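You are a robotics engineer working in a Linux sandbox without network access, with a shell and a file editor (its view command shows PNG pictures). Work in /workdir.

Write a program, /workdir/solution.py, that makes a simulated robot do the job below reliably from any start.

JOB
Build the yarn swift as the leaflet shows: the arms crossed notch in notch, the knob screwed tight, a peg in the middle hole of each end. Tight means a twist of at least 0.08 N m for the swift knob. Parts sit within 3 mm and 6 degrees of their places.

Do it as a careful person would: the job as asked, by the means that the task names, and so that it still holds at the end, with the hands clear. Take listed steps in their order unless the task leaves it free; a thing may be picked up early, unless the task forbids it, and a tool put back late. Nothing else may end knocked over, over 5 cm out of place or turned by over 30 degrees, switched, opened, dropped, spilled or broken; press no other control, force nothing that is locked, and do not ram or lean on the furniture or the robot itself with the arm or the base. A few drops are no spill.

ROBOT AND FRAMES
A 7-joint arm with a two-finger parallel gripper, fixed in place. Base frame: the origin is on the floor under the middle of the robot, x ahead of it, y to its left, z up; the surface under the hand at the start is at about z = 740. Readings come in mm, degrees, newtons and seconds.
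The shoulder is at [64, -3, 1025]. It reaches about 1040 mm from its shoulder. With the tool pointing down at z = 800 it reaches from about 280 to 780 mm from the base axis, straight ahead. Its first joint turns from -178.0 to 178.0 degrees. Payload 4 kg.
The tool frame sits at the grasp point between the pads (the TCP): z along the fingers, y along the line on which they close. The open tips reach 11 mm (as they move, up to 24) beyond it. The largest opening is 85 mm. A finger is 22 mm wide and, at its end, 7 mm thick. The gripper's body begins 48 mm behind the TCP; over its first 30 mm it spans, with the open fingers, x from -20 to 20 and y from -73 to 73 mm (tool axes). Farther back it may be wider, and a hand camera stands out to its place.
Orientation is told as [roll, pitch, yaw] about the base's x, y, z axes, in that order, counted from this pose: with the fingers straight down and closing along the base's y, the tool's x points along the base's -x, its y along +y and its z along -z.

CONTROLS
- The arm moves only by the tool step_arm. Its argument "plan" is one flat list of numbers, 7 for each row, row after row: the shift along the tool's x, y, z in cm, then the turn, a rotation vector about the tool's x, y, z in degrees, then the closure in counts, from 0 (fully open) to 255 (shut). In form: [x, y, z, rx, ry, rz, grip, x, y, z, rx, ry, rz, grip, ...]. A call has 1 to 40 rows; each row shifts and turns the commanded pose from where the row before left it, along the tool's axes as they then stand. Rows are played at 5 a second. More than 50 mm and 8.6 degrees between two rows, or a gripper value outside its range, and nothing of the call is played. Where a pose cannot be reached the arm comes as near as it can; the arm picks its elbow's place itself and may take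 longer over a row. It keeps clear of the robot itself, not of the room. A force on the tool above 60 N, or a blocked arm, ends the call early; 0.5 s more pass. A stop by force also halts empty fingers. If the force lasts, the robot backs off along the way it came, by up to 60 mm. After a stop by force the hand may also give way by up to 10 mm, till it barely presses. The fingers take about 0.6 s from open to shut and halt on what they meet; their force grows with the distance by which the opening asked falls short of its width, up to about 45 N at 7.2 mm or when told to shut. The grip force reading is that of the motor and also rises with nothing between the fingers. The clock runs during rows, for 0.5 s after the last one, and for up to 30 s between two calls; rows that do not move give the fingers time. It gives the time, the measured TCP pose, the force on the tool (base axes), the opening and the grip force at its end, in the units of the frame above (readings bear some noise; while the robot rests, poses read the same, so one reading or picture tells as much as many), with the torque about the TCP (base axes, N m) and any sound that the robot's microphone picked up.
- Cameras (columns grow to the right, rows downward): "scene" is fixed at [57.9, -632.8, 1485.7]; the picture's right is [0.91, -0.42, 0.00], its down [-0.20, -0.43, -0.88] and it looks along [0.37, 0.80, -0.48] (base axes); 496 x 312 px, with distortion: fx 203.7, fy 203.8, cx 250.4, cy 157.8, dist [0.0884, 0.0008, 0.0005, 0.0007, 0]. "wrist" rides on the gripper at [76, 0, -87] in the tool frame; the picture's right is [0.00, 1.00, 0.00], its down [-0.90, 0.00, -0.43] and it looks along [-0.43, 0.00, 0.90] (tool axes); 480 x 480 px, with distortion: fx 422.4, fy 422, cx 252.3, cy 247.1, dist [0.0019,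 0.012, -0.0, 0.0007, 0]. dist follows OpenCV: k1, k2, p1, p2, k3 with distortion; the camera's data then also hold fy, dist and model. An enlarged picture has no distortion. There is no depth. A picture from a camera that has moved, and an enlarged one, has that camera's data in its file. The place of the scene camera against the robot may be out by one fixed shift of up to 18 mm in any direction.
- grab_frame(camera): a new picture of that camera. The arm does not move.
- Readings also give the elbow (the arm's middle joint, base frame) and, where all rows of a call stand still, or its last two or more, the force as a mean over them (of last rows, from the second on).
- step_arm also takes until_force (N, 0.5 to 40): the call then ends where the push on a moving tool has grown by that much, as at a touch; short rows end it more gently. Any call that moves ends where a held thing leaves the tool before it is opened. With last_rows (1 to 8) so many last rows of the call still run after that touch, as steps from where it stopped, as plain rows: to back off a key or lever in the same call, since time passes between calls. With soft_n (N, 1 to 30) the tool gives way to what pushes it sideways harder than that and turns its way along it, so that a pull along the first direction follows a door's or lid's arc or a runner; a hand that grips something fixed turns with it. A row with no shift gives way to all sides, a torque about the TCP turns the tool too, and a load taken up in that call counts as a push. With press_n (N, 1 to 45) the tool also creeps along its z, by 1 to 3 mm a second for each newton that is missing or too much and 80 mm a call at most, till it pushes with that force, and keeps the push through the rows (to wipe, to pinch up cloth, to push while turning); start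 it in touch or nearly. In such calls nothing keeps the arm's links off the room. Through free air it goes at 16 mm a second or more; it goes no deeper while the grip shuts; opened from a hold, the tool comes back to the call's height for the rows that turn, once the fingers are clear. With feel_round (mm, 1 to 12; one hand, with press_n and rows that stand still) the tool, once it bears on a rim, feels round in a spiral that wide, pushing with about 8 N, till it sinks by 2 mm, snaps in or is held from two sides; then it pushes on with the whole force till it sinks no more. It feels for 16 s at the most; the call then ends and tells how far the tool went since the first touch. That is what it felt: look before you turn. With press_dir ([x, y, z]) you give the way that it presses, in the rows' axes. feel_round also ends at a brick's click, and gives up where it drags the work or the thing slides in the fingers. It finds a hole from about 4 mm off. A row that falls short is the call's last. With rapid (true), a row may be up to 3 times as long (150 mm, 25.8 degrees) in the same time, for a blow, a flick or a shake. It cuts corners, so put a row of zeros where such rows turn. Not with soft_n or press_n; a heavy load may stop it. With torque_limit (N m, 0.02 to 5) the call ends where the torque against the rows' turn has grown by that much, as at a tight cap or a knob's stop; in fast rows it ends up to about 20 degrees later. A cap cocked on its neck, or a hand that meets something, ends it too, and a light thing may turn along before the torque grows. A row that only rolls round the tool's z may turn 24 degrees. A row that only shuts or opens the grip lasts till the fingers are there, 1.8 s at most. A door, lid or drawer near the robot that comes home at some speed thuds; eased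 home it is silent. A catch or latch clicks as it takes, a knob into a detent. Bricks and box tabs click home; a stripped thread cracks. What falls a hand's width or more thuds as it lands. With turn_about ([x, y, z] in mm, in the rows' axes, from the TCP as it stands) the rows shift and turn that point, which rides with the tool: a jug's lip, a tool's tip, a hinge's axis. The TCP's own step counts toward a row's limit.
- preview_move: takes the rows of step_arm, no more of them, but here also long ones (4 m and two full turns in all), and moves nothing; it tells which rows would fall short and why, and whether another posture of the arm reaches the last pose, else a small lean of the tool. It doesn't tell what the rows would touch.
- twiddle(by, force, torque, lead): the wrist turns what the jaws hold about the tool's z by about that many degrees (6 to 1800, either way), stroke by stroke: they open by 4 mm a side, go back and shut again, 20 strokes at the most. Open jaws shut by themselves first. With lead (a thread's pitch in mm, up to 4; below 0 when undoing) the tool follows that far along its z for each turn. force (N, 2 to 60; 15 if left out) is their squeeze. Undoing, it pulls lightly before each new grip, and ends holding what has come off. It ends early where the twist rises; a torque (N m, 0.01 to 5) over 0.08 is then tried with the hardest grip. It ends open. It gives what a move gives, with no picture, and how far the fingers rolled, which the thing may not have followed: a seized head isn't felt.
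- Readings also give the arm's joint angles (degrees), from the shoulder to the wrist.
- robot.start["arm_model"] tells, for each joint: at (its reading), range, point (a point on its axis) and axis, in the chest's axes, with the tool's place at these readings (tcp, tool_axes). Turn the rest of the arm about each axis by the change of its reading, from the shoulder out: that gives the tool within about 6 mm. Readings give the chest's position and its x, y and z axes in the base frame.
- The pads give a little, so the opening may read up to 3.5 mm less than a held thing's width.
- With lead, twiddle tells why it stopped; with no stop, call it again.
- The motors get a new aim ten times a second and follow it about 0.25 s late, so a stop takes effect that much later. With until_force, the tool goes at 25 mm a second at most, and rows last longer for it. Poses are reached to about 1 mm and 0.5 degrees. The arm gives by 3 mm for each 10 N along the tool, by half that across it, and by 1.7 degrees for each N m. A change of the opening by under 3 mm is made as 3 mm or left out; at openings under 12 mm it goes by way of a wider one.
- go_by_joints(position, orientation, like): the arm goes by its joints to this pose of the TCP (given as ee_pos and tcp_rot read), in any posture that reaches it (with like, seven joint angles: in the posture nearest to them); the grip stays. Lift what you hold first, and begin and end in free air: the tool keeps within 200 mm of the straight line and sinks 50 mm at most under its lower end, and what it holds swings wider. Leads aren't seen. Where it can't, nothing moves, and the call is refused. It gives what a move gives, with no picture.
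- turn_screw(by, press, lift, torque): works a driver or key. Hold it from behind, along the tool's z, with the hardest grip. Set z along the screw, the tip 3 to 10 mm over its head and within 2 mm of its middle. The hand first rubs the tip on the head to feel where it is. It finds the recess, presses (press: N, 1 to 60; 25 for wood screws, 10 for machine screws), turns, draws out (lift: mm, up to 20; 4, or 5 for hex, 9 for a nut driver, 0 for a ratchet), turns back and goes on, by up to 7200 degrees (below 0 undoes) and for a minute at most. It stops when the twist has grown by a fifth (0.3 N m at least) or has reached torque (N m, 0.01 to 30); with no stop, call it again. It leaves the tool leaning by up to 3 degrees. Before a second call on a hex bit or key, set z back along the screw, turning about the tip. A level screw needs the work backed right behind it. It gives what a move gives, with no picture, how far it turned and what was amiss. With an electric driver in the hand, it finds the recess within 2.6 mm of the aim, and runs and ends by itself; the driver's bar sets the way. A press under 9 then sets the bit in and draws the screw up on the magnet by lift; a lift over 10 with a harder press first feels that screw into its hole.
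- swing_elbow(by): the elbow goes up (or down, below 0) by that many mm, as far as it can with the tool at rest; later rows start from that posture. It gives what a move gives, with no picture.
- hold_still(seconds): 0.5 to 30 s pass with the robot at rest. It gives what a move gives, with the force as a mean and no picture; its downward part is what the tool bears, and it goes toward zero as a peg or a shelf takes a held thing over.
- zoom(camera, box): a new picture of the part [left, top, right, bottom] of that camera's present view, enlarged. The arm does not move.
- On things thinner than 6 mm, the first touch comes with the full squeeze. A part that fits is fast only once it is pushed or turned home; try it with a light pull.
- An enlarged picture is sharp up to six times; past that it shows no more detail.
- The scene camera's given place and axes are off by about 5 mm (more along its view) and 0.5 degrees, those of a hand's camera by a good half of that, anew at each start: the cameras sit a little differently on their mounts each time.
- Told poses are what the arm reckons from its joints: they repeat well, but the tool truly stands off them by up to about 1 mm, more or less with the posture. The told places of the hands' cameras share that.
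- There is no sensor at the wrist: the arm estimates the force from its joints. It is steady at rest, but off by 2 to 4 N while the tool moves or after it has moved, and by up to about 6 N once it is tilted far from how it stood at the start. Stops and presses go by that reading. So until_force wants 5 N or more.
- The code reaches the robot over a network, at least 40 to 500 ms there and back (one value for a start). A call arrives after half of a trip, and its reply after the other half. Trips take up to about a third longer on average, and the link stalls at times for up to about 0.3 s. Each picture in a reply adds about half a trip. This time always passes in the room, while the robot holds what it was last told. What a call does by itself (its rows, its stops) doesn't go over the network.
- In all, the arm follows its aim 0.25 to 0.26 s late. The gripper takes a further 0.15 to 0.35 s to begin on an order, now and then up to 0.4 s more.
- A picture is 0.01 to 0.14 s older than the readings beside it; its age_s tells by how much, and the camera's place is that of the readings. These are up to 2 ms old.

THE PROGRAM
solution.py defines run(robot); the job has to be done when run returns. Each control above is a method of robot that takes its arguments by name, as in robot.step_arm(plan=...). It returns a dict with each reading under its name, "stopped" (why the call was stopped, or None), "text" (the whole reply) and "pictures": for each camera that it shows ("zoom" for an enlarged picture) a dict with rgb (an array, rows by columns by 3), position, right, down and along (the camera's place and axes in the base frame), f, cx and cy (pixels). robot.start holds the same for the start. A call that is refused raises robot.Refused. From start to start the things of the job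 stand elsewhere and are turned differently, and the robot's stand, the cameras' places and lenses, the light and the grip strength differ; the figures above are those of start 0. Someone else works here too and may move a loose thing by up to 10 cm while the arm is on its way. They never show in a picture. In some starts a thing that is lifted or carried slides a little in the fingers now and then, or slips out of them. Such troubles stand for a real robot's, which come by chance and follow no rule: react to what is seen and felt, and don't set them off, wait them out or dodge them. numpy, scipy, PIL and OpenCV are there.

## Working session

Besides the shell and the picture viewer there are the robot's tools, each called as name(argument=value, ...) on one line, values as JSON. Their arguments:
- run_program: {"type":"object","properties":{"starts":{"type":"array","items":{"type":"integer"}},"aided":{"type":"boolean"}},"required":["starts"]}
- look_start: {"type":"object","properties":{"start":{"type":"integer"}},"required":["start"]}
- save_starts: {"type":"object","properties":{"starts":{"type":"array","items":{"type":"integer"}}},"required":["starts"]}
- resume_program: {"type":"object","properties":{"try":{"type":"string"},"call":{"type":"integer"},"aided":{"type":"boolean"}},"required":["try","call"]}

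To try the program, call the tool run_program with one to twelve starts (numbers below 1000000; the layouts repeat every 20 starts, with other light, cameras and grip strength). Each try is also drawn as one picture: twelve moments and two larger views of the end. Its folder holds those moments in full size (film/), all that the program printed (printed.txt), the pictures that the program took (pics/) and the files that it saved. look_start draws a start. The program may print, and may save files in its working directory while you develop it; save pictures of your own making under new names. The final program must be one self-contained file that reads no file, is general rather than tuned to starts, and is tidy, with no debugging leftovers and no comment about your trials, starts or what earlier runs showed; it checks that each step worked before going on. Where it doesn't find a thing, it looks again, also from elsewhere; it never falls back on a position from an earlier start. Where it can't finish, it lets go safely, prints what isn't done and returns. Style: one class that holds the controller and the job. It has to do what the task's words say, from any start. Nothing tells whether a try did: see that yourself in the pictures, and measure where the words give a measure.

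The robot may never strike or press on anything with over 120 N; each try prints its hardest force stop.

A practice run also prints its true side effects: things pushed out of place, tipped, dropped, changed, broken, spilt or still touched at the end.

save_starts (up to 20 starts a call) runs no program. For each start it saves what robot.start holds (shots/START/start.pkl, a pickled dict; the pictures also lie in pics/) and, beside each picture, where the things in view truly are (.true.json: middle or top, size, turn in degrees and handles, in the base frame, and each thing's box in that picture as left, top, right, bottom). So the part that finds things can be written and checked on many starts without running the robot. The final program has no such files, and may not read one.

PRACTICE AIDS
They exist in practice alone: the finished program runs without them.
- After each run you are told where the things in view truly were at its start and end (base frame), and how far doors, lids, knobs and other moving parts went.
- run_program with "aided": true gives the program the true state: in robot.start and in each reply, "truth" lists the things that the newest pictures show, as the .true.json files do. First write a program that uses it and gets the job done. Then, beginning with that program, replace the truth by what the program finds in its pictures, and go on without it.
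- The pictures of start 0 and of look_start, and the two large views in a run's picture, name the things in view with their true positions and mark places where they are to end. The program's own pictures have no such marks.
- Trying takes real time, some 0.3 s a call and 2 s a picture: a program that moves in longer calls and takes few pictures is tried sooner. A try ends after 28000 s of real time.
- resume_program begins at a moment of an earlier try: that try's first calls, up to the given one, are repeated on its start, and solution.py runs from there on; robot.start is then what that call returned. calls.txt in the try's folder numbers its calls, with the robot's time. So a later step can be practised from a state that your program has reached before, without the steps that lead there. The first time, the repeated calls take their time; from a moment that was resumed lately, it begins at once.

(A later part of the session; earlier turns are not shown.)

run_program(starts=[1,2,3,4,5,6,7,11,14,15,17,18], aided=true)

```text
start 1: the program ran to its end; ended at 46 s after 24 calls; force stops 0; side effects: none; picture: runs/013_start1/film.png
truly, at the start (base frame, mm): swift arm middle [395.0, 197.0, 758.0], turned -45.0 degrees; swift arm middle [435.0, 238.0, 758.0], turned -45.0 degrees; swift peg middle [296.0, 445.0, 802.0], turned -45.0 degrees; swift peg middle [254.0, 487.0, 802.0], turned -45.0 degrees; swift peg middle [346.0, 494.0, 802.0], turned -45.0 degrees; swift peg middle [303.0, 537.0, 802.0], turned -45.0 degrees; swift knob middle [620.0, 90.0, 762.0], turned 150.0 degrees; yarn swift project board middle [491.0, 293.0, 752.0], turned -45.0 degrees; swift foot middle [515.0, 318.0, 785.0], turned -45.0 degrees
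truly, at the end (base frame, mm): swift arm middle [395.0, 197.0, 758.0], turned -45.0 degrees; swift arm middle [435.0, 238.0, 758.0], turned -45.0 degrees; swift peg middle [296.0, 445.0, 802.0], turned -45.0 degrees; swift peg middle [254.0, 487.0, 802.0], turned -45.0 degrees; swift peg middle [346.0, 494.0, 802.0], turned -45.0 degrees; swift peg middle [303.0, 537.0, 802.0], turned -45.0 degrees; swift knob middle [620.0, 90.0, 762.0], turned 150.0 degrees; swift foot middle [515.0, 318.0, 785.0], turned -45.0 degrees; yarn swift project board middle [491.0, 293.0, 752.0], turned -45.0 degrees; yellow rainbow t-shirt middle [985.0, 67.0, 773.0], its own corners (two of the hem, then the upper outer ends) [[941.0, 19.0, 741.0], [982.0, 57.0, 741.0], [1074.0, 18.0, 741.0], [889.0, 82.0, 746.0]], the middle of its top edge [1048.0, 122.0, 742.0], 20% lying open; yarn swift leaflet middle [714.0, 533.0, 873.0], turned -43.0 degrees
, -75.2] F [-0.8, 0.0, 1.5] T [0.09, -0.1, -0.02] w 85.3 0.0 t 34.9 q [65.8, 48.0, -3.1, 45.7, 2.2, 86.3, 36.8] None {'mean force': [-0.68, 0.03, 1.38]}
     swift arm [395.0, 197.0, 758.0] -45.0 0 [749.0, 767.0]
     swift arm [435.0, 238.0, 758.0] -45.0 180 [749.0, 767.0]
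     swift peg [296.0, 445.0, 802.0] -45.0 0 [750.0, 854.0]
     swift peg [254.0, 487.0, 802.0] -45.0 0 [750.0, 854.0]
     swift peg [346.0, 494.0, 802.0] -45.0 0 [750.0, 854.0]
     swift peg [303.0, 537.0, 802.0] -45.0 0 [750.0, 854.0]
     swift knob [620.0, 90.0, 762.0] 150.0 0 [749.0, 775.0]
     swift foot [515.0, 318.0, 785.0] -45.0 0 [749.0, 821.0]
jump [581.88  76.13 881.66] [  3.32  26.62  -0.   116.53 -46.47  11.41  60.44] 0.0 -> [581.6, 76.2, 881.9] [0.0, 30.2, -160.0] F [0.7, 0.7, 1.0] T [0.09, 0.07, -0.05] w 85.3 0.1 t 39.9 q [1.1, 26.6, -3.1, 116.6, -42.0, 10.2, 56.3] None {}
go [581.88  76.13 881.66] -> [581.7, 76.5, 881.8] [0.0, 30.1, -160.0] F [0.6, 0.7, 1.0] T [0.09, 0.04, -0.04] w 85.3 0.1 t 41.0 q [1.3, 26.7, -2.9, 116.6, -41.9, 10.3, 56.2] None {'mean force': [0.63, 0.72, 1.05]}
     swift arm [395.0, 197.0, 758.0] -45.0 0 [749.0, 767.0]
     swift arm [435.0, 238.0, 758.0] -45.0 180 [749.0, 767.0]
     swift peg [296.0, 445.0, 802.0] -45.0 0 [750.0, 854.0]
     swift peg [254.0, 487.0, 802.0] -45.0 0 [750.0, 854.0]
     swift peg [346.0, 494.0, 802.0] -45.0 0 [750.0, 854.0]
     swift peg [303.0, 537.0, 802.0] -45.0 0 [750.0, 854.0]
     swift knob [620.0, 90.0, 762.0] 150.0 0 [749.0, 775.0]
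     swift foot [515.0, 318.0, 785.0] -45.0 0 [749.0, 821.0]
jump [620.   109.24 878.  ] [10.89 43.61 -0.   73.26  0.   63.14 79.1 ] 0.0 -> [620.1, 109.3, 877.8] [0.0, 0.0, -90.0] F [-0.5, 1.2, 1.9] T [-0.03, -0.16, 0.17] w 85.3 0.0 t 44.8 q [11.5, 43.6, 1.2, 73.3, -1.0, 63.1, 79.8] None {}
go [620.   109.24 878.  ] -> [620.1, 109.2, 878.2] [0.0, 0.1, -90.0] F [-0.3, 1.0, 1.3] T [-0.02, -0.14, 0.12] w 85.3 0.0 t 45.9 q [11.5, 43.5, 1.2, 73.3, -1.0, 63.1, 79.8] None {'mean force': [-0.31, 1.14, 1.31]}
     swift arm [395.0, 197.0, 758.0] -45.0 0 [749.0, 767.0]
     swift arm [435.0, 238.0, 758.0] -45.0 180 [749.0, 767.0]
     swift peg [296.0, 445.0, 802.0] -45.0 0 [750.0, 854.0]
     swift peg [254.0, 487.0, 802.0] -45.0 0 [750.0, 854.0]
     swift peg [346.0, 494.0, 802.0] -45.0 0 [750.0, 854.0]
     swift peg [303.0, 537.0, 802.0] -45.0 0 [750.0, 854.0]
     swift knob [620.0, 90.0, 762.0] 150.0 0 [749.0, 775.0]
     swift foot [515.0, 318.0, 785.0] -45.0 0 [749.0, 821.0]

start 2: the program ran to its end; ended at 56 s after 24 calls; force stops 0; side effects: none; picture: runs/013_start2/film.png
truly, at the start (base frame, mm): swift arm middle [395.0, 268.0, 758.0], turned -45.0 degrees; swift arm middle [435.0, 308.0, 758.0], turned -45.0 degrees; swift peg middle [296.0, 516.0, 802.0], turned -45.0 degrees; swift peg middle [254.0, 558.0, 802.0], turned -45.0 degrees; swift peg middle [346.0, 565.0, 802.0], turned -45.0 degrees; swift peg middle [303.0, 608.0, 802.0], turned -45.0 degrees; swift knob middle [693.0, 290.0, 762.0], turned 170.0 degrees; yarn swift project board middle [491.0, 364.0, 752.0], turned -45.0 degrees; swift foot middle [515.0, 388.0, 785.0], turned -45.0 degrees
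truly, at the end (base frame, mm): swift arm middle [395.0, 268.0, 758.0], turned -45.0 degrees; swift arm middle [435.0, 308.0, 758.0], turned -45.0 degrees; swift peg middle [296.0, 516.0, 802.0], turned -45.0 degrees; swift peg middle [254.0, 558.0, 802.0], turned -45.0 degrees; swift peg middle [346.0, 565.0, 802.0], turned -45.0 degrees; swift knob middle [693.0, 290.0, 762.0], turned 170.0 degrees; swift foot middle [515.0, 388.0, 785.0], turned -45.0 degrees; yarn swift project board middle [491.0, 364.0, 752.0], turned -45.0 degrees; yarn swift leaflet middle [759.0, 563.0, 873.0], turned -42.0 degrees; yellow rainbow t-shirt middle [985.0, 138.0, 773.0], its own corners (two of the hem, then the upper outer ends) [[941.0, 90.0, 741.0], [982.0, 128.0, 741.0], [1074.0, 89.0, 741.0], [889.0, 153.0, 746.0]], the middle of its top edge [1048.0, 193.0, 742.0], 20% lying open
11, -0.23, 0.1] w 85.2 0.0 t 41.4 q [72.2, 68.7, 110.0, 3.4, -108.7, 112.0, 36.5] None {'mean force': [-0.42, -0.59, -1.25]}
     swift arm [395.0, 268.0, 758.0] -45.0 0 [749.0, 767.0]
     swift arm [435.0, 308.0, 758.0] -45.0 180 [749.0, 767.0]
     swift peg [296.0, 516.0, 802.0] -45.0 0 [750.0, 854.0]
     swift peg [254.0, 558.0, 802.0] -45.0 0 [750.0, 854.0]
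     swift peg [346.0, 565.0, 802.0] -45.0 0 [750.0, 854.0]
     swift peg [303.0, 608.0, 802.0] -45.0 0 [750.0, 854.0]
     swift knob [693.0, 290.0, 762.0] 170.0 0 [749.0, 775.0]
     swift foot [515.0, 388.0, 785.0] -45.0 0 [749.0, 821.0]
jump [654.88 276.13 881.66] [ 26.28  38.59  -0.    91.8    9.2   19.99 -14.1 ] 0.0 -> [654.7, 276.0, 881.6] [-0.1, 29.9, -160.0] F [0.2, -1.2, -0.4] T [0.31, -0.13, 0.21] w 85.2 0.1 t 49.0 q [26.1, 38.6, -0.2, 91.7, 9.2, 20.1, -14.1] None {}
go [654.88 276.13 881.66] -> [654.8, 276.0, 881.7] [-0.1, 29.9, -160.1] F [0.4, -1.4, -0.2] T [0.29, -0.12, 0.21] w 85.2 0.1 t 50.2 q [26.1, 38.6, -0.2, 91.7, 9.2, 20.2, -14.1] None {'mean force': [0.42, -1.38, -0.19]}
     swift arm [395.0, 268.0, 758.0] -45.0 0 [749.0, 767.0]
     swift arm [435.0, 308.0, 758.0] -45.0 180 [749.0, 767.0]
     swift peg [296.0, 516.0, 802.0] -45.0 0 [750.0, 854.0]
     swift peg [254.0, 558.0, 802.0] -45.0 0 [750.0, 854.0]
     swift peg [346.0, 565.0, 802.0] -45.0 0 [750.0, 854.0]
     swift peg [303.0, 608.0, 802.0] -45.0 0 [750.0, 854.0]
     swift knob [693.0, 290.0, 762.0] 170.0 0 [749.0, 775.0]
     swift foot [515.0, 388.0, 785.0] -45.0 0 [749.0, 821.0]
jump [608.65 275.13 852.84] [ 37.54  43.14  -0.   120.23 -35.46 -40.76  11.69] 0.0 -> [608.5, 274.7, 852.6] [-0.5, 54.9, -170.4] F [-0.4, 1.2, 0.2] T [0.02, -0.04, 0.08] w 85.2 0.0 t 54.7 q [37.6, 43.1, 0.4, 120.4, -34.7, -40.6, 10.8] None {}
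go [608.65 275.13 852.84] -> [608.7, 275.0, 852.8] [-0.5, 55.0, -170.4] F [-0.5, 1.2, 0.1] T [0.02, -0.05, 0.08] w 85.2 0.1 t 55.9 q [37.6, 43.1, 0.4, 120.3, -34.7, -40.5, 10.8] None {'mean force': [-0.46, 1.22, 0.13]}
     swift arm [395.0, 268.0, 758.0] -45.0 0 [749.0, 767.0]
     swift arm [435.0, 308.0, 758.0] -45.0 180 [749.0, 767.0]
     swift peg [296.0, 516.0, 802.0] -45.0 0 [750.0, 854.0]
     swift peg [254.0, 558.0, 802.0] -45.0 0 [750.0, 854.0]
     swift peg [346.0, 565.0, 802.0] -45.0 0 [750.0, 854.0]
     swift peg [303.0, 608.0, 802.0] -45.0 0 [750.0, 854.0]
     swift knob [693.0, 290.0, 762.0] 170.0 0 [749.0, 775.0]
     swift foot [515.0, 388.0, 785.0] -45.0 0 [749.0, 821.0]

start 3: the program ran to its end; ended at 41 s after 22 calls; force stops 0; side effects: none; picture: runs/013_start3/film.png
truly, at the start (base frame, mm): swift arm middle [395.0, 339.0, 758.0], turned -45.0 degrees; swift arm middle [435.0, 379.0, 758.0], turned -45.0 degrees; swift peg middle [296.0, 586.0, 802.0], turned -45.0 degrees; swift peg middle [254.0, 629.0, 802.0], turned -45.0 degrees; swift peg middle [346.0, 636.0, 802.0], turned -45.0 degrees; swift peg middle [303.0, 678.0, 802.0], turned -45.0 degrees; swift knob middle [633.0, 314.0, 762.0], turned -101.0 degrees; yarn swift project board middle [491.0, 434.0, 752.0], turned -45.0 degrees; swift foot middle [515.0, 459.0, 785.0], turned -45.0 degrees
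truly, at the end (base frame, mm): swift arm middle [395.0, 339.0, 758.0], turned -45.0 degrees; swift arm middle [435.0, 379.0, 758.0], turned -45.0 degrees; swift peg middle [296.0, 586.0, 802.0], turned -45.0 degrees; swift peg middle [254.0, 629.0, 802.0], turned -45.0 degrees; swift peg middle [346.0, 636.0, 802.0], turned -45.0 degrees; swift peg middle [303.0, 678.0, 802.0], turned -45.0 degrees; swift knob middle [633.0, 314.0, 762.0], turned -101.0 degrees; swift foot middle [515.0, 459.0, 785.0], turned -45.0 degrees; yarn swift project board middle [491.0, 434.0, 752.0], turned -45.0 degrees; yarn swift leaflet middle [739.0, 654.0, 873.0], turned -44.0 degrees; yellow rainbow t-shirt middle [985.0, 209.0, 773.0], its own corners (two of the hem, then the upper outer ends) [[941.0, 160.0, 741.0], [982.0, 199.0, 741.0], [1074.0, 159.0, 741.0], [889.0, 223.0, 746.0]], the middle of its top edge [1048.0, 263.0, 742.0], 20% lying open
 0.04] w 85.2 0.0 t 30.1 q [75.7, 34.6, -0.7, 75.1, 17.1, 49.9, -40.2] None {'mean force': [0.61, -1.84, -0.21]}
     swift arm [395.0, 339.0, 758.0] -45.0 0 [749.0, 767.0]
     swift arm [435.0, 379.0, 758.0] -45.0 180 [749.0, 767.0]
     swift peg [296.0, 586.0, 802.0] -45.0 0 [750.0, 854.0]
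     swift peg [254.0, 629.0, 802.0] -45.0 0 [750.0, 854.0]
     swift peg [346.0, 636.0, 802.0] -45.0 0 [750.0, 854.0]
     swift peg [303.0, 678.0, 802.0] -45.0 0 [750.0, 854.0]
     swift knob [633.0, 314.0, 762.0] -101.0 0 [749.0, 775.0]
     swift foot [515.0, 459.0, 785.0] -45.0 0 [749.0, 821.0]
refused [303.66 718.04 978.  ]
jump [594.88 300.13 881.66] [ 32.22  34.52   0.   100.38  21.5   16.77 -31.29] 0.0 -> [593.9, 300.1, 881.6] [-0.4, 30.0, -160.2] F [1.5, 0.8, 0.8] T [-0.15, 0.42, 0.06] w 85.2 0.1 t 33.1 q [32.6, 34.4, 0.7, 100.6, 19.2, 16.3, -29.2] None {}
go [594.88 300.13 881.66] -> [594.7, 300.5, 881.4] [-0.3, 30.0, -160.1] F [1.1, -1.5, 0.7] T [0.14, 0.25, 0.22] w 85.2 0.1 t 34.1 q [32.7, 34.5, 0.8, 100.4, 19.2, 16.5, -29.2] None {'mean force': [0.97, -1.08, 0.72]}
     swift arm [395.0, 339.0, 758.0] -45.0 0 [749.0, 767.0]
     swift arm [435.0, 379.0, 758.0] -45.0 180 [749.0, 767.0]
     swift peg [296.0, 586.0, 802.0] -45.0 0 [750.0, 854.0]
     swift peg [254.0, 629.0, 802.0] -45.0 0 [750.0, 854.0]
     swift peg [346.0, 636.0, 802.0] -45.0 0 [750.0, 854.0]
     swift peg [303.0, 678.0, 802.0] -45.0 0 [750.0, 854.0]
     swift knob [633.0, 314.0, 762.0] -101.0 0 [749.0, 775.0]
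     swift foot [515.0, 459.0, 785.0] -45.0 0 [749.0, 821.0]
jump [633.   333.24 878.  ] [30.05 57.47 -0.   44.23 -0.   78.29 59.95] 0.0 -> [633.3, 333.1, 877.7] [-0.1, 0.1, -89.9] F [1.3, -0.2, 0.0] T [0.07, 0.21, 0.04] w 85.2 0.0 t 39.6 q [29.8, 57.6, -0.7, 44.0, 0.4, 78.4, 59.9] None {}
go [633.   333.24 878.  ] -> [633.4, 333.1, 878.1] [-0.1, 0.1, -90.0] F [1.2, 0.0, -0.1] T [0.04, 0.2, 0.05] w 85.2 0.0 t 40.6 q [29.8, 57.6, -0.6, 44.0, 0.4, 78.4, 59.8] None {'mean force': [1.28, -0.11, -0.05]}
     swift arm [395.0, 339.0, 758.0] -45.0 0 [749.0, 767.0]
     swift arm [435.0, 379.0, 758.0] -45.0 180 [749.0, 767.0]
     swift peg [296.0, 586.0, 802.0] -45.0 0 [750.0, 854.0]
     swift peg [254.0, 629.0, 802.0] -45.0 0 [750.0, 854.0]
     swift peg [346.0, 636.0, 802.0] -45.0 0 [750.0, 854.0]
     swift peg [303.0, 678.0, 802.0] -45.0 0 [750.0, 854.0]
     swift knob [633.0, 314.0, 762.0] -101.0 0 [749.0, 775.0]
     swift foot [515.0, 459.0, 785.0] -45.0 0 [749.0, 821.0]

start 4: the program ran to its end; ended at 43 s after 24 calls; force stops 0; side effects: none; picture: runs/013_start4/film.png
truly, at the start (base frame, mm): swift arm middle [431.0, 162.0, 758.0], turned -45.0 degrees; swift arm middle [471.0, 202.0, 758.0], turned -45.0 degrees; swift peg middle [331.0, 410.0, 802.0], turned -45.0 degrees; swift peg middle [289.0, 452.0, 802.0], turned -45.0 degrees; swift peg middle [381.0, 459.0, 802.0], turned -45.0 degrees; swift peg middle [339.0, 501.0, 802.0], turned -45.0 degrees; swift knob middle [737.0, 205.0, 762.0], turned -4.0 degrees; yarn swift project board middle [526.0, 258.0, 752.0], turned -45.0 degrees; swift foot middle [551.0, 282.0, 785.0], turned -45.0 degrees
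truly, at the end (base frame, mm): swift arm middle [431.0, 162.0, 758.0], turned -45.0 degrees; swift arm middle [471.0, 202.0, 758.0], turned -45.0 degrees; swift peg middle [331.0, 410.0, 802.0], turned -45.0 degrees; swift peg middle [289.0, 452.0, 802.0], turned -45.0 degrees; swift peg middle [381.0, 459.0, 802.0], turned -45.0 degrees; swift peg middle [339.0, 501.0, 802.0], turned -45.0 degrees; swift knob middle [737.0, 205.0, 762.0], turned -4.0 degrees; swift foot middle [551.0, 282.0, 785.0], turned -45.0 degrees; yarn swift project board middle [526.0, 258.0, 752.0], turned -45.0 degrees; yarn swift leaflet middle [758.0, 526.0, 873.0], turned -41.0 degrees; yellow rainbow t-shirt middle [1020.0, 32.0, 773.0], its own corners (two of the hem, then the upper outer ends) [[976.0, -16.0, 741.0], [1017.0, 22.0, 741.0], [1110.0, -17.0, 741.0], [925.0, 47.0, 746.0]], the middle of its top edge [1083.0, 87.0, 742.0], 20% lying open
75.2] F [1.6, 0.1, -0.1] T [0.04, 0.27, -0.01] w 85.1 0.1 t 32.5 q [61.8, 45.0, -2.3, 51.6, 1.8, 83.6, 41.2] None {'mean force': [1.6, 0.1, -0.16]}
     swift arm [431.0, 162.0, 758.0] -45.0 0 [749.0, 767.0]
     swift arm [471.0, 202.0, 758.0] -45.0 180 [749.0, 767.0]
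     swift peg [331.0, 410.0, 802.0] -45.0 0 [750.0, 854.0]
     swift peg [289.0, 452.0, 802.0] -45.0 0 [750.0, 854.0]
     swift peg [381.0, 459.0, 802.0] -45.0 0 [750.0, 854.0]
     swift peg [339.0, 501.0, 802.0] -45.0 0 [750.0, 854.0]
     swift knob [737.0, 205.0, 762.0] -4.0 0 [749.0, 775.0]
     swift foot [551.0, 282.0, 785.0] -45.0 0 [749.0, 821.0]
jump [698.88 191.13 881.66] [15.49 39.69 -0.   89.52 -6.29 21.    9.77] 0.0 -> [699.2, 190.6, 882.0] [0.1, 29.7, -160.0] F [0.5, 1.1, 0.3] T [-0.04, 0.19, -0.17] w 85.1 0.0 t 36.5 q [16.1, 39.7, 1.0, 89.2, -7.6, 21.6, 10.8] None {}
go [698.88 191.13 881.66] -> [699.1, 191.0, 881.7] [0.2, 29.7, -159.9] F [0.5, 1.1, 0.2] T [-0.05, 0.19, -0.17] w 85.1 0.1 t 37.5 q [16.2, 39.8, 1.1, 89.2, -7.6, 21.6, 10.8] None {'mean force': [0.49, 1.06, 0.24]}
     swift arm [431.0, 162.0, 758.0] -45.0 0 [749.0, 767.0]
     swift arm [471.0, 202.0, 758.0] -45.0 180 [749.0, 767.0]
     swift peg [331.0, 410.0, 802.0] -45.0 0 [750.0, 854.0]
     swift peg [289.0, 452.0, 802.0] -45.0 0 [750.0, 854.0]
     swift peg [381.0, 459.0, 802.0] -45.0 0 [750.0, 854.0]
     swift peg [339.0, 501.0, 802.0] -45.0 0 [750.0, 854.0]
     swift knob [737.0, 205.0, 762.0] -4.0 0 [749.0, 775.0]
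     swift foot [551.0, 282.0, 785.0] -45.0 0 [749.0, 821.0]
jump [652.65 190.13 852.84] [ 22.87  42.91   0.   121.19 -16.64 -39.61   5.49] 0.0 -> [652.3, 189.5, 853.2] [0.2, 54.6, -169.7] F [2.4, -0.4, 0.8] T [0.26, 0.46, 0.1] w 85.1 0.0 t 41.4 q [22.5, 42.7, -0.3, 121.0, -16.8, -39.0, 6.0] None {}
go [652.65 190.13 852.84] -> [652.4, 189.6, 853.2] [0.2, 54.6, -169.7] F [2.4, -0.4, 0.8] T [0.26, 0.45, 0.09] w 85.1 0.1 t 42.4 q [22.6, 42.7, -0.3, 121.0, -16.8, -38.9, 6.0] None {'mean force': [2.36, -0.38, 0.79]}
     swift arm [431.0, 162.0, 758.0] -45.0 0 [749.0, 767.0]
     swift arm [471.0, 202.0, 758.0] -45.0 180 [749.0, 767.0]
     swift peg [331.0, 410.0, 802.0] -45.0 0 [750.0, 854.0]
     swift peg [289.0, 452.0, 802.0] -45.0 0 [750.0, 854.0]
     swift peg [381.0, 459.0, 802.0] -45.0 0 [750.0, 854.0]
     swift peg [339.0, 501.0, 802.0] -45.0 0 [750.0, 854.0]
     swift knob [737.0, 205.0, 762.0] -4.0 0 [749.0, 775.0]
     swift foot [551.0, 282.0, 785.0] -45.0 0 [749.0, 821.0]

start 5: the program ran to its end; ended at 38 s after 22 calls; force stops 0; side effects: none; picture: runs/013_start5/film.png
truly, at the start (base frame, mm): swift arm middle [466.0, 268.0, 758.0], turned -45.0 degrees; swift arm middle [506.0, 309.0, 758.0], turned -45.0 degrees; swift peg middle [367.0, 516.0, 802.0], turned -45.0 degrees; swift peg middle [324.0, 558.0, 802.0], turned -45.0 degrees; swift peg middle [416.0, 565.0, 802.0], turned -45.0 degrees; swift peg middle [374.0, 608.0, 802.0], turned -45.0 degrees; swift knob middle [797.0, 313.0, 762.0], turned 57.0 degrees
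truly, at the end (base frame, mm): swift arm middle [466.0, 268.0, 758.0], turned -45.0 degrees; swift arm middle [506.0, 309.0, 758.0], turned -45.0 degrees; swift peg middle [367.0, 516.0, 802.0], turned -45.0 degrees; swift peg middle [324.0, 558.0, 802.0], turned -45.0 degrees; swift peg middle [416.0, 565.0, 802.0], turned -45.0 degrees; swift peg middle [374.0, 608.0, 802.0], turned -45.0 degrees; swift knob middle [797.0, 313.0, 762.0], turned 57.0 degrees; swift foot middle [586.0, 388.0, 785.0], turned -45.0 degrees; yarn swift project board middle [561.0, 364.0, 752.0], turned -45.0 degrees; yarn swift leaflet middle [846.0, 571.0, 873.0], turned -47.0 degrees; yellow rainbow t-shirt middle [1056.0, 138.0, 773.0], its own corners (two of the hem, then the upper outer ends) [[1011.0, 90.0, 741.0], [1053.0, 128.0, 741.0], [1145.0, 89.0, 741.0], [960.0, 153.0, 746.0]], the middle of its top edge [1118.0, 193.0, 742.0], 20% lying open
, 0.21, 0.14] w 85.3 0.0 t 29.0 q [65.8, 28.9, -0.5, 85.3, 13.2, 43.0, -29.3] None {'mean force': [2.34, 0.29, -0.13]}
     swift arm [466.0, 268.0, 758.0] -45.0 0 [749.0, 767.0]
     swift arm [506.0, 309.0, 758.0] -45.0 180 [749.0, 767.0]
     swift peg [367.0, 516.0, 802.0] -45.0 0 [750.0, 854.0]
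     swift peg [324.0, 558.0, 802.0] -45.0 0 [750.0, 854.0]
     swift peg [416.0, 565.0, 802.0] -45.0 0 [750.0, 854.0]
     swift peg [374.0, 608.0, 802.0] -45.0 0 [750.0, 854.0]
     swift knob [797.0, 313.0, 762.0] 57.0 0 [749.0, 775.0]
     swift foot [586.0, 388.0, 785.0] -45.0 0 [749.0, 821.0]
refused [374.16 647.54 978.  ]
jump [758.88 299.13 881.66] [23.84 50.63 -0.   66.21  3.5  33.26 -6.25] 0.0 -> [759.5, 298.3, 881.3] [0.1, 30.1, -160.0] F [0.6, 0.7, 0.4] T [0.07, 0.11, 0.07] w 85.3 0.1 t 31.8 q [23.3, 50.7, -1.0, 66.2, 5.2, 33.2, -7.4] None {}
go [758.88 299.13 881.66] -> [758.5, 299.1, 882.0] [0.1, 30.0, -160.0] F [0.5, 0.4, 0.1] T [0.14, 0.06, 0.09] w 85.3 0.1 t 32.8 q [23.4, 50.6, -1.1, 66.3, 5.1, 33.2, -7.4] None {'mean force': [0.42, 0.42, 0.18]}
     swift arm [466.0, 268.0, 758.0] -45.0 0 [749.0, 767.0]
     swift arm [506.0, 309.0, 758.0] -45.0 180 [749.0, 767.0]
     swift peg [367.0, 516.0, 802.0] -45.0 0 [750.0, 854.0]
     swift peg [324.0, 558.0, 802.0] -45.0 0 [750.0, 854.0]
     swift peg [416.0, 565.0, 802.0] -45.0 0 [750.0, 854.0]
     swift peg [374.0, 608.0, 802.0] -45.0 0 [750.0, 854.0]
     swift knob [797.0, 313.0, 762.0] 57.0 0 [749.0, 775.0]
     swift foot [586.0, 388.0, 785.0] -45.0 0 [749.0, 821.0]
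jump [712.65 298.13 852.84] [ 32.06  48.89   0.   100.69 -40.16 -28.48  23.48] 0.0 -> [712.2, 298.1, 852.5] [0.0, 54.9, -169.8] F [2.0, 1.0, 1.3] T [-0.12, 0.28, -0.04] w 85.3 0.0 t 36.7 q [32.8, 48.8, 1.3, 100.8, -39.1, -27.8, 22.0] None {}
go [712.65 298.13 852.84] -> [712.4, 298.1, 852.3] [0.0, 54.9, -169.9] F [1.6, 1.0, 1.4] T [-0.12, 0.25, -0.05] w 85.3 0.0 t 37.6 q [32.8, 48.9, 1.3, 100.8, -39.2, -27.8, 21.9] None {'mean force': [1.84, 1.14, 1.27]}
     swift arm [466.0, 268.0, 758.0] -45.0 0 [749.0, 767.0]
     swift arm [506.0, 309.0, 758.0] -45.0 180 [749.0, 767.0]
     swift peg [367.0, 516.0, 802.0] -45.0 0 [750.0, 854.0]
     swift peg [324.0, 558.0, 802.0] -45.0 0 [750.0, 854.0]
     swift peg [416.0, 565.0, 802.0] -45.0 0 [750.0, 854.0]
     swift peg [374.0, 608.0, 802.0] -45.0 0 [750.0, 854.0]
     swift knob [797.0, 313.0, 762.0] 57.0 0 [749.0, 775.0]
     swift foot [586.0, 388.0, 785.0] -45.0 0 [749.0, 821.0]

start 6: the program ran to its end; ended at 51 s after 24 calls; force stops 0; side effects: none; picture: runs/013_start6/film.png
truly, at the start (base frame, mm): swift arm middle [395.0, 127.0, 758.0], turned -45.0 degrees; swift arm middle [436.0, 167.0, 758.0], turned -45.0 degrees; swift peg middle [296.0, 374.0, 802.0], turned -45.0 degrees; swift peg middle [254.0, 417.0, 802.0], turned -45.0 degrees; swift peg middle [346.0, 424.0, 802.0], turned -45.0 degrees; swift peg middle [303.0, 466.0, 802.0], turned -45.0 degrees; swift knob middle [612.0, 13.0, 762.0], turned 180.0 degrees; swift foot middle [515.0, 247.0, 785.0], turned -45.0 degrees; yarn swift project board middle [491.0, 222.0, 752.0], turned -45.0 degrees
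truly, at the end (base frame, mm): swift arm middle [395.0, 127.0, 758.0], turned -45.0 degrees; swift arm middle [436.0, 167.0, 758.0], turned -45.0 degrees; swift peg middle [296.0, 374.0, 802.0], turned -45.0 degrees; swift peg middle [254.0, 417.0, 802.0], turned -45.0 degrees; swift peg middle [346.0, 424.0, 802.0], turned -45.0 degrees; swift peg middle [303.0, 466.0, 802.0], turned -45.0 degrees; swift knob middle [612.0, 13.0, 762.0], turned 180.0 degrees; swift foot middle [515.0, 247.0, 785.0], turned -45.0 degrees; yarn swift project board middle [491.0, 222.0, 752.0], turned -45.0 degrees; yellow rainbow t-shirt middle [985.0, -3.0, 773.0], its own corners (two of the hem, then the upper outer ends) [[941.0, -52.0, 741.0], [982.0, -14.0, 741.0], [1074.0, -53.0, 741.0], [889.0, 11.0, 746.0]], the middle of its top edge [1048.0, 51.0, 742.0], 20% lying open; yarn swift leaflet middle [744.0, 458.0, 873.0], turned -40.0 degrees
[0.4, -0.6, -1.8] T [0.2, 0.16, -0.1] w 85.1 0.0 t 38.9 q [62.8, 37.4, -2.9, 65.8, 2.0, 76.7, 39.4] None {'mean force': [0.37, -0.59, -1.8]}
     swift arm [395.0, 127.0, 758.0] -45.0 0 [749.0, 767.0]
     swift arm [436.0, 167.0, 758.0] -45.0 180 [749.0, 767.0]
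     swift peg [296.0, 374.0, 802.0] -45.0 0 [750.0, 854.0]
     swift peg [254.0, 417.0, 802.0] -45.0 0 [750.0, 854.0]
     swift peg [346.0, 424.0, 802.0] -45.0 0 [750.0, 854.0]
     swift peg [303.0, 466.0, 802.0] -45.0 0 [750.0, 854.0]
     swift knob [612.0, 13.0, 762.0] 180.0 0 [749.0, 775.0]
     swift foot [515.0, 247.0, 785.0] -45.0 0 [749.0, 821.0]
jump [573.88  -0.87 881.66] [ -8.5   26.14   0.   117.38 -55.9   16.75  79.91] 0.0 -> [574.0, -1.7, 882.0] [-0.1, 29.8, -160.2] F [0.1, -0.5, -1.8] T [0.12, -0.02, -0.15] w 85.1 0.0 t 43.7 q [-8.6, 26.2, -0.1, 117.2, -54.8, 17.0, 78.7] None {}
go [573.88  -0.87 881.66] -> [574.2, -1.0, 881.8] [-0.1, 29.8, -160.1] F [0.0, -0.3, -2.1] T [0.12, -0.06, -0.15] w 85.1 0.0 t 45.0 q [-8.4, 26.2, 0.0, 117.1, -54.7, 17.0, 78.6] None {'mean force': [0.06, -0.27, -2.06]}
     swift arm [395.0, 127.0, 758.0] -45.0 0 [749.0, 767.0]
     swift arm [436.0, 167.0, 758.0] -45.0 180 [749.0, 767.0]
     swift peg [296.0, 374.0, 802.0] -45.0 0 [750.0, 854.0]
     swift peg [254.0, 417.0, 802.0] -45.0 0 [750.0, 854.0]
     swift peg [346.0, 424.0, 802.0] -45.0 0 [750.0, 854.0]
     swift peg [303.0, 466.0, 802.0] -45.0 0 [750.0, 854.0]
     swift knob [612.0, 13.0, 762.0] 180.0 0 [749.0, 775.0]
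     swift foot [515.0, 247.0, 785.0] -45.0 0 [749.0, 821.0]
jump [612.    32.24 878.  ] [ 3.2  41.4  -0.   77.66 -0.   60.95 86.78] 0.0 -> [612.1, 32.4, 877.9] [-0.2, -0.1, -90.1] F [0.0, -1.1, -2.5] T [0.35, 0.11, -0.07] w 85.1 0.0 t 49.4 q [3.9, 41.5, 1.1, 77.5, -0.7, 61.3, 87.2] None {}
go [612.    32.24 878.  ] -> [612.0, 32.5, 878.0] [-0.2, 0.0, -90.2] F [0.0, -1.1, -2.3] T [0.36, 0.12, -0.05] w 85.1 0.1 t 50.7 q [3.8, 41.5, 1.1, 77.5, -0.8, 61.2, 87.1] None {'mean force': [-0.09, -1.06, -2.37]}
     swift arm [395.0, 127.0, 758.0] -45.0 0 [749.0, 767.0]
     swift arm [436.0, 167.0, 758.0] -45.0 180 [749.0, 767.0]
     swift peg [296.0, 374.0, 802.0] -45.0 0 [750.0, 854.0]
     swift peg [254.0, 417.0, 802.0] -45.0 0 [750.0, 854.0]
     swift peg [346.0, 424.0, 802.0] -45.0 0 [750.0, 854.0]
     swift peg [303.0, 466.0, 802.0] -45.0 0 [750.0, 854.0]
     swift knob [612.0, 13.0, 762.0] 180.0 0 [749.0, 775.0]
     swift foot [515.0, 247.0, 785.0] -45.0 0 [749.0, 821.0]

start 7: the program ran to its end; ended at 49 s after 24 calls; force stops 0; side effects: none; picture: runs/013_start7/film.png
truly, at the start (base frame, mm): swift arm middle [513.0, 116.0, 758.0], turned -43.0 degrees; swift arm middle [542.0, 202.0, 758.0], turned -45.0 degrees; swift peg middle [402.0, 410.0, 802.0], turned -45.0 degrees; swift peg middle [360.0, 452.0, 802.0], turned -45.0 degrees; swift peg middle [452.0, 459.0, 802.0], turned -45.0 degrees; swift peg middle [409.0, 502.0, 802.0], turned -45.0 degrees; swift knob middle [751.0, 61.0, 762.0], turned 90.0 degrees; yarn swift project board middle [597.0, 258.0, 752.0], turned -45.0 degrees; swift foot middle [621.0, 282.0, 785.0], turned -45.0 degrees
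truly, at the end (base frame, mm): swift arm middle [513.0, 116.0, 758.0], turned -43.0 degrees; swift arm middle [542.0, 202.0, 758.0], turned -45.0 degrees; swift peg middle [402.0, 410.0, 802.0], turned -45.0 degrees; swift peg middle [452.0, 459.0, 802.0], turned -45.0 degrees; swift knob middle [751.0, 61.0, 762.0], turned 90.0 degrees; swift foot middle [621.0, 282.0, 785.0], turned -45.0 degrees; yarn swift project board middle [597.0, 258.0, 752.0], turned -45.0 degrees; yarn swift leaflet middle [893.0, 416.0, 873.0], turned -55.0 degrees; yellow rainbow t-shirt middle [1091.0, 32.0, 773.0], its own corners (two of the hem, then the upper outer ends) [[1047.0, -16.0, 741.0], [1088.0, 22.0, 741.0], [1180.0, -17.0, 741.0], [995.0, 47.0, 746.0]], the middle of its top edge [1154.0, 87.0, 742.0], 20% lying open
 1.5] T [-0.35, 0.31, 0.11] w 85.2 0.0 t 36.7 q [56.5, 51.6, -1.7, 38.3, 1.3, 90.0, 47.5] None {'mean force': [0.56, 3.07, 1.47]}
     swift arm [513.0, 116.0, 758.0] -43.0 0 [749.0, 767.0]
     swift arm [542.0, 202.0, 758.0] -45.0 180 [749.0, 767.0]
     swift peg [402.0, 410.0, 802.0] -45.0 0 [750.0, 854.0]
     swift peg [360.0, 452.0, 802.0] -45.0 0 [750.0, 854.0]
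     swift peg [452.0, 459.0, 802.0] -45.0 0 [750.0, 854.0]
     swift peg [409.0, 502.0, 802.0] -45.0 0 [750.0, 854.0]
     swift knob [751.0, 61.0, 762.0] 90.0 0 [749.0, 775.0]
     swift foot [621.0, 282.0, 785.0] -45.0 0 [749.0, 821.0]
jump [712.88  47.13 881.66] [ -0.8   39.23  -0.    90.62 -25.9   23.97  42.15] 0.0 -> [712.5, 46.5, 881.4] [0.0, 30.0, -159.8] F [0.9, 4.4, -0.3] T [-0.68, 0.22, -0.17] w 85.2 0.0 t 41.4 q [-1.3, 39.2, -0.7, 90.6, -25.2, 23.9, 41.9] None {}
go [712.88  47.13 881.66] -> [712.7, 46.9, 881.5] [0.1, 30.0, -159.7] F [0.9, 4.4, -0.4] T [-0.68, 0.21, -0.17] w 85.2 0.0 t 42.6 q [-1.2, 39.2, -0.6, 90.6, -25.1, 23.9, 41.8] None {'mean force': [0.98, 4.44, -0.31]}
     swift arm [513.0, 116.0, 758.0] -43.0 0 [749.0, 767.0]
     swift arm [542.0, 202.0, 758.0] -45.0 180 [749.0, 767.0]
     swift peg [402.0, 410.0, 802.0] -45.0 0 [750.0, 854.0]
     swift peg [360.0, 452.0, 802.0] -45.0 0 [750.0, 854.0]
     swift peg [452.0, 459.0, 802.0] -45.0 0 [750.0, 854.0]
     swift peg [409.0, 502.0, 802.0] -45.0 0 [750.0, 854.0]
     swift knob [751.0, 61.0, 762.0] 90.0 0 [749.0, 775.0]
     swift foot [621.0, 282.0, 785.0] -45.0 0 [749.0, 821.0]
jump [666.65  46.13 852.84] [  0.12  42.35   0.   124.1   12.2  -41.7   -3.45] 0.0 -> [667.5, 46.3, 853.3] [-0.1, 54.7, -170.2] F [-1.3, 3.3, -0.4] T [-0.3, -0.16, -0.35] w 85.2 0.1 t 47.3 q [-0.2, 42.1, -0.7, 123.9, 11.6, -40.9, -2.9] None {}
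go [666.65  46.13 852.84] -> [667.6, 46.2, 853.2] [-0.1, 54.7, -170.2] F [-1.3, 3.5, -0.3] T [-0.32, -0.15, -0.38] w 85.2 0.2 t 48.5 q [-0.3, 42.2, -0.7, 123.8, 11.6, -40.9, -2.9] None {'mean force': [-1.22, 3.37, -0.44]}
     swift arm [513.0, 116.0, 758.0] -43.0 0 [749.0, 767.0]
     swift arm [542.0, 202.0, 758.0] -45.0 180 [749.0, 767.0]
     swift peg [402.0, 410.0, 802.0] -45.0 0 [750.0, 854.0]
     swift peg [360.0, 452.0, 802.0] -45.0 0 [750.0, 854.0]
     swift peg [452.0, 459.0, 802.0] -45.0 0 [750.0, 854.0]
     swift peg [409.0, 502.0, 802.0] -45.0 0 [750.0, 854.0]
     swift knob [751.0, 61.0, 762.0] 90.0 0 [749.0, 775.0]
     swift foot [621.0, 282.0, 785.0] -45.0 0 [749.0, 821.0]

start 11: the program ran to its end; ended at 46 s after 24 calls; force stops 0; side effects: none; picture: runs/013_start11/film.png
truly, at the start (base frame, mm): swift arm middle [466.0, 197.0, 758.0], turned -45.0 degrees; swift arm middle [506.0, 238.0, 758.0], turned -45.0 degrees; swift peg middle [367.0, 445.0, 802.0], turned -45.0 degrees; swift peg middle [324.0, 487.0, 802.0], turned -45.0 degrees; swift peg middle [416.0, 494.0, 802.0], turned -45.0 degrees; swift peg middle [374.0, 537.0, 802.0], turned -45.0 degrees; swift knob middle [726.0, 93.0, 762.0], turned 144.0 degrees; yarn swift project board middle [561.0, 293.0, 752.0], turned -45.0 degrees; swift foot middle [586.0, 318.0, 785.0], turned -45.0 degrees
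truly, at the end (base frame, mm): swift arm middle [466.0, 197.0, 758.0], turned -45.0 degrees; swift arm middle [506.0, 238.0, 758.0], turned -45.0 degrees; swift peg middle [367.0, 445.0, 802.0], turned -45.0 degrees; swift peg middle [324.0, 487.0, 802.0], turned -45.0 degrees; swift peg middle [416.0, 494.0, 802.0], turned -45.0 degrees; swift peg middle [374.0, 537.0, 802.0], turned -45.0 degrees; swift knob middle [726.0, 93.0, 762.0], turned 144.0 degrees; swift foot middle [586.0, 318.0, 785.0], turned -45.0 degrees; yarn swift project board middle [561.0, 293.0, 752.0], turned -45.0 degrees; yellow rainbow t-shirt middle [1056.0, 67.0, 773.0], its own corners (two of the hem, then the upper outer ends) [[1011.0, 19.0, 741.0], [1053.0, 57.0, 741.0], [1145.0, 18.0, 741.0], [960.0, 82.0, 746.0]], the middle of its top edge [1118.0, 122.0, 742.0], 20% lying open; yarn swift leaflet middle [772.0, 542.0, 873.0], turned -41.0 degrees
0.2, -75.1] F [0.4, 0.3, 0.0] T [-0.34, -0.03, -0.06] w 85.1 0.1 t 35.9 q [60.5, 54.2, -3.1, 32.8, 2.5, 92.7, 42.7] None {'mean force': [0.47, 0.21, 0.02]}
     swift arm [466.0, 197.0, 758.0] -45.0 0 [749.0, 767.0]
     swift arm [506.0, 238.0, 758.0] -45.0 180 [749.0, 767.0]
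     swift peg [367.0, 445.0, 802.0] -45.0 0 [750.0, 854.0]
     swift peg [324.0, 487.0, 802.0] -45.0 0 [750.0, 854.0]
     swift peg [416.0, 494.0, 802.0] -45.0 0 [750.0, 854.0]
     swift peg [374.0, 537.0, 802.0] -45.0 0 [750.0, 854.0]
     swift knob [726.0, 93.0, 762.0] 144.0 0 [749.0, 775.0]
     swift foot [586.0, 318.0, 785.0] -45.0 0 [749.0, 821.0]
jump [687.88  79.13 881.66] [  2.95  36.73  -0.    95.83 -25.    20.32  38.5 ] 0.0 -> [687.5, 78.5, 881.4] [-0.2, 29.9, -160.4] F [1.9, -0.3, 0.4] T [-0.12, 0.18, 0.11] w 85.1 0.0 t 40.5 q [2.8, 36.7, -0.1, 95.8, -25.0, 20.4, 38.3] None {}
go [687.88  79.13 881.66] -> [687.6, 79.0, 881.8] [-0.2, 29.9, -160.3] F [2.2, -0.4, 0.7] T [-0.12, 0.21, 0.13] w 85.1 0.0 t 41.4 q [2.9, 36.7, 0.0, 95.8, -24.9, 20.4, 38.2] None {'mean force': [1.94, -0.27, 0.55]}
     swift arm [466.0, 197.0, 758.0] -45.0 0 [749.0, 767.0]
     swift arm [506.0, 238.0, 758.0] -45.0 180 [749.0, 767.0]
     swift peg [367.0, 445.0, 802.0] -45.0 0 [750.0, 854.0]
     swift peg [324.0, 487.0, 802.0] -45.0 0 [750.0, 854.0]
     swift peg [416.0, 494.0, 802.0] -45.0 0 [750.0, 854.0]
     swift peg [374.0, 537.0, 802.0] -45.0 0 [750.0, 854.0]
     swift knob [726.0, 93.0, 762.0] 144.0 0 [749.0, 775.0]
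     swift foot [586.0, 318.0, 785.0] -45.0 0 [749.0, 821.0]
jump [726.   112.24 878.  ] [ 9.46 60.09 -0.   38.56 -0.01 81.35 80.55] 0.0 -> [726.0, 112.2, 877.7] [0.2, 0.0, -89.9] F [1.5, 0.4, -0.1] T [-0.07, 0.12, 0.04] w 85.1 0.0 t 45.3 q [8.9, 59.9, -1.8, 39.1, 1.5, 80.9, 80.0] None {}
go [726.   112.24 878.  ] -> [726.0, 112.0, 877.7] [0.2, 0.0, -90.0] F [1.5, 0.3, -0.2] T [-0.06, 0.14, 0.03] w 85.1 0.1 t 46.3 q [8.9, 59.9, -1.8, 39.1, 1.5, 80.9, 80.0] None {'mean force': [1.5, 0.33, -0.17]}
     swift arm [466.0, 197.0, 758.0] -45.0 0 [749.0, 767.0]
     swift arm [506.0, 238.0, 758.0] -45.0 180 [749.0, 767.0]
     swift peg [367.0, 445.0, 802.0] -45.0 0 [750.0, 854.0]
     swift peg [324.0, 487.0, 802.0] -45.0 0 [750.0, 854.0]
     swift peg [416.0, 494.0, 802.0] -45.0 0 [750.0, 854.0]
     swift peg [374.0, 537.0, 802.0] -45.0 0 [750.0, 854.0]
     swift knob [726.0, 93.0, 762.0] 144.0 0 [749.0, 775.0]
     swift foot [586.0, 318.0, 785.0] -45.0 0 [749.0, 821.0]

start 14: the program ran to its end; ended at 47 s after 24 calls; force stops 0; side effects: none; picture: runs/013_start14/film.png
truly, at the start (base frame, mm): swift arm middle [474.0, 170.0, 758.0], turned -39.0 degrees; swift arm middle [506.0, 238.0, 758.0], turned -45.0 degrees; swift peg middle [367.0, 445.0, 802.0], turned -45.0 degrees; swift peg middle [324.0, 487.0, 802.0], turned -45.0 degrees; swift peg middle [416.0, 494.0, 802.0], turned -45.0 degrees; swift peg middle [374.0, 537.0, 802.0], turned -45.0 degrees; swift knob middle [831.0, 154.0, 762.0], turned 16.0 degrees; yarn swift project board middle [561.0, 293.0, 752.0], turned -45.0 degrees; swift foot middle [586.0, 318.0, 785.0], turned -45.0 degrees
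truly, at the end (base frame, mm): swift arm middle [474.0, 170.0, 758.0], turned -39.0 degrees; swift arm middle [506.0, 238.0, 758.0], turned -45.0 degrees; swift peg middle [367.0, 445.0, 802.0], turned -45.0 degrees; swift peg middle [324.0, 487.0, 802.0], turned -45.0 degrees; swift peg middle [416.0, 494.0, 802.0], turned -45.0 degrees; swift peg middle [374.0, 537.0, 802.0], turned -45.0 degrees; swift knob middle [831.0, 154.0, 762.0], turned 16.0 degrees; swift foot middle [586.0, 318.0, 785.0], turned -45.0 degrees; yarn swift project board middle [561.0, 293.0, 752.0], turned -45.0 degrees; yellow rainbow t-shirt middle [1056.0, 67.0, 773.0], its own corners (two of the hem, then the upper outer ends) [[1011.0, 19.0, 741.0], [1053.0, 57.0, 741.0], [1145.0, 18.0, 741.0], [960.0, 82.0, 746.0]], the middle of its top edge [1118.0, 122.0, 742.0], 20% lying open
T [0.18, -0.18, 0.06] w 85.1 0.0 t 35.5 q [60.6, 54.3, -2.4, 32.6, 1.9, 92.9, 42.9] None {'mean force': [-1.49, -0.03, -1.11]}
     swift arm [474.0, 170.0, 758.0] -39.0 0 [749.0, 767.0]
     swift arm [506.0, 238.0, 758.0] -45.0 180 [749.0, 767.0]
     swift peg [367.0, 445.0, 802.0] -45.0 0 [750.0, 854.0]
     swift peg [324.0, 487.0, 802.0] -45.0 0 [750.0, 854.0]
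     swift peg [416.0, 494.0, 802.0] -45.0 0 [750.0, 854.0]
     swift peg [374.0, 537.0, 802.0] -45.0 0 [750.0, 854.0]
     swift knob [831.0, 154.0, 762.0] 16.0 0 [749.0, 775.0]
     swift foot [586.0, 318.0, 785.0] -45.0 0 [749.0, 821.0]
jump [792.88 140.13 881.66] [  8.31  49.09   0.    69.54 -10.91  32.35  19.41] 0.0 -> [792.8, 139.8, 881.8] [-0.2, 29.9, -160.3] F [-0.1, -0.1, -0.4] T [-0.01, 0.14, -0.06] w 85.1 0.0 t 40.0 q [8.0, 49.2, -0.4, 69.3, -10.5, 32.7, 18.9] None {}
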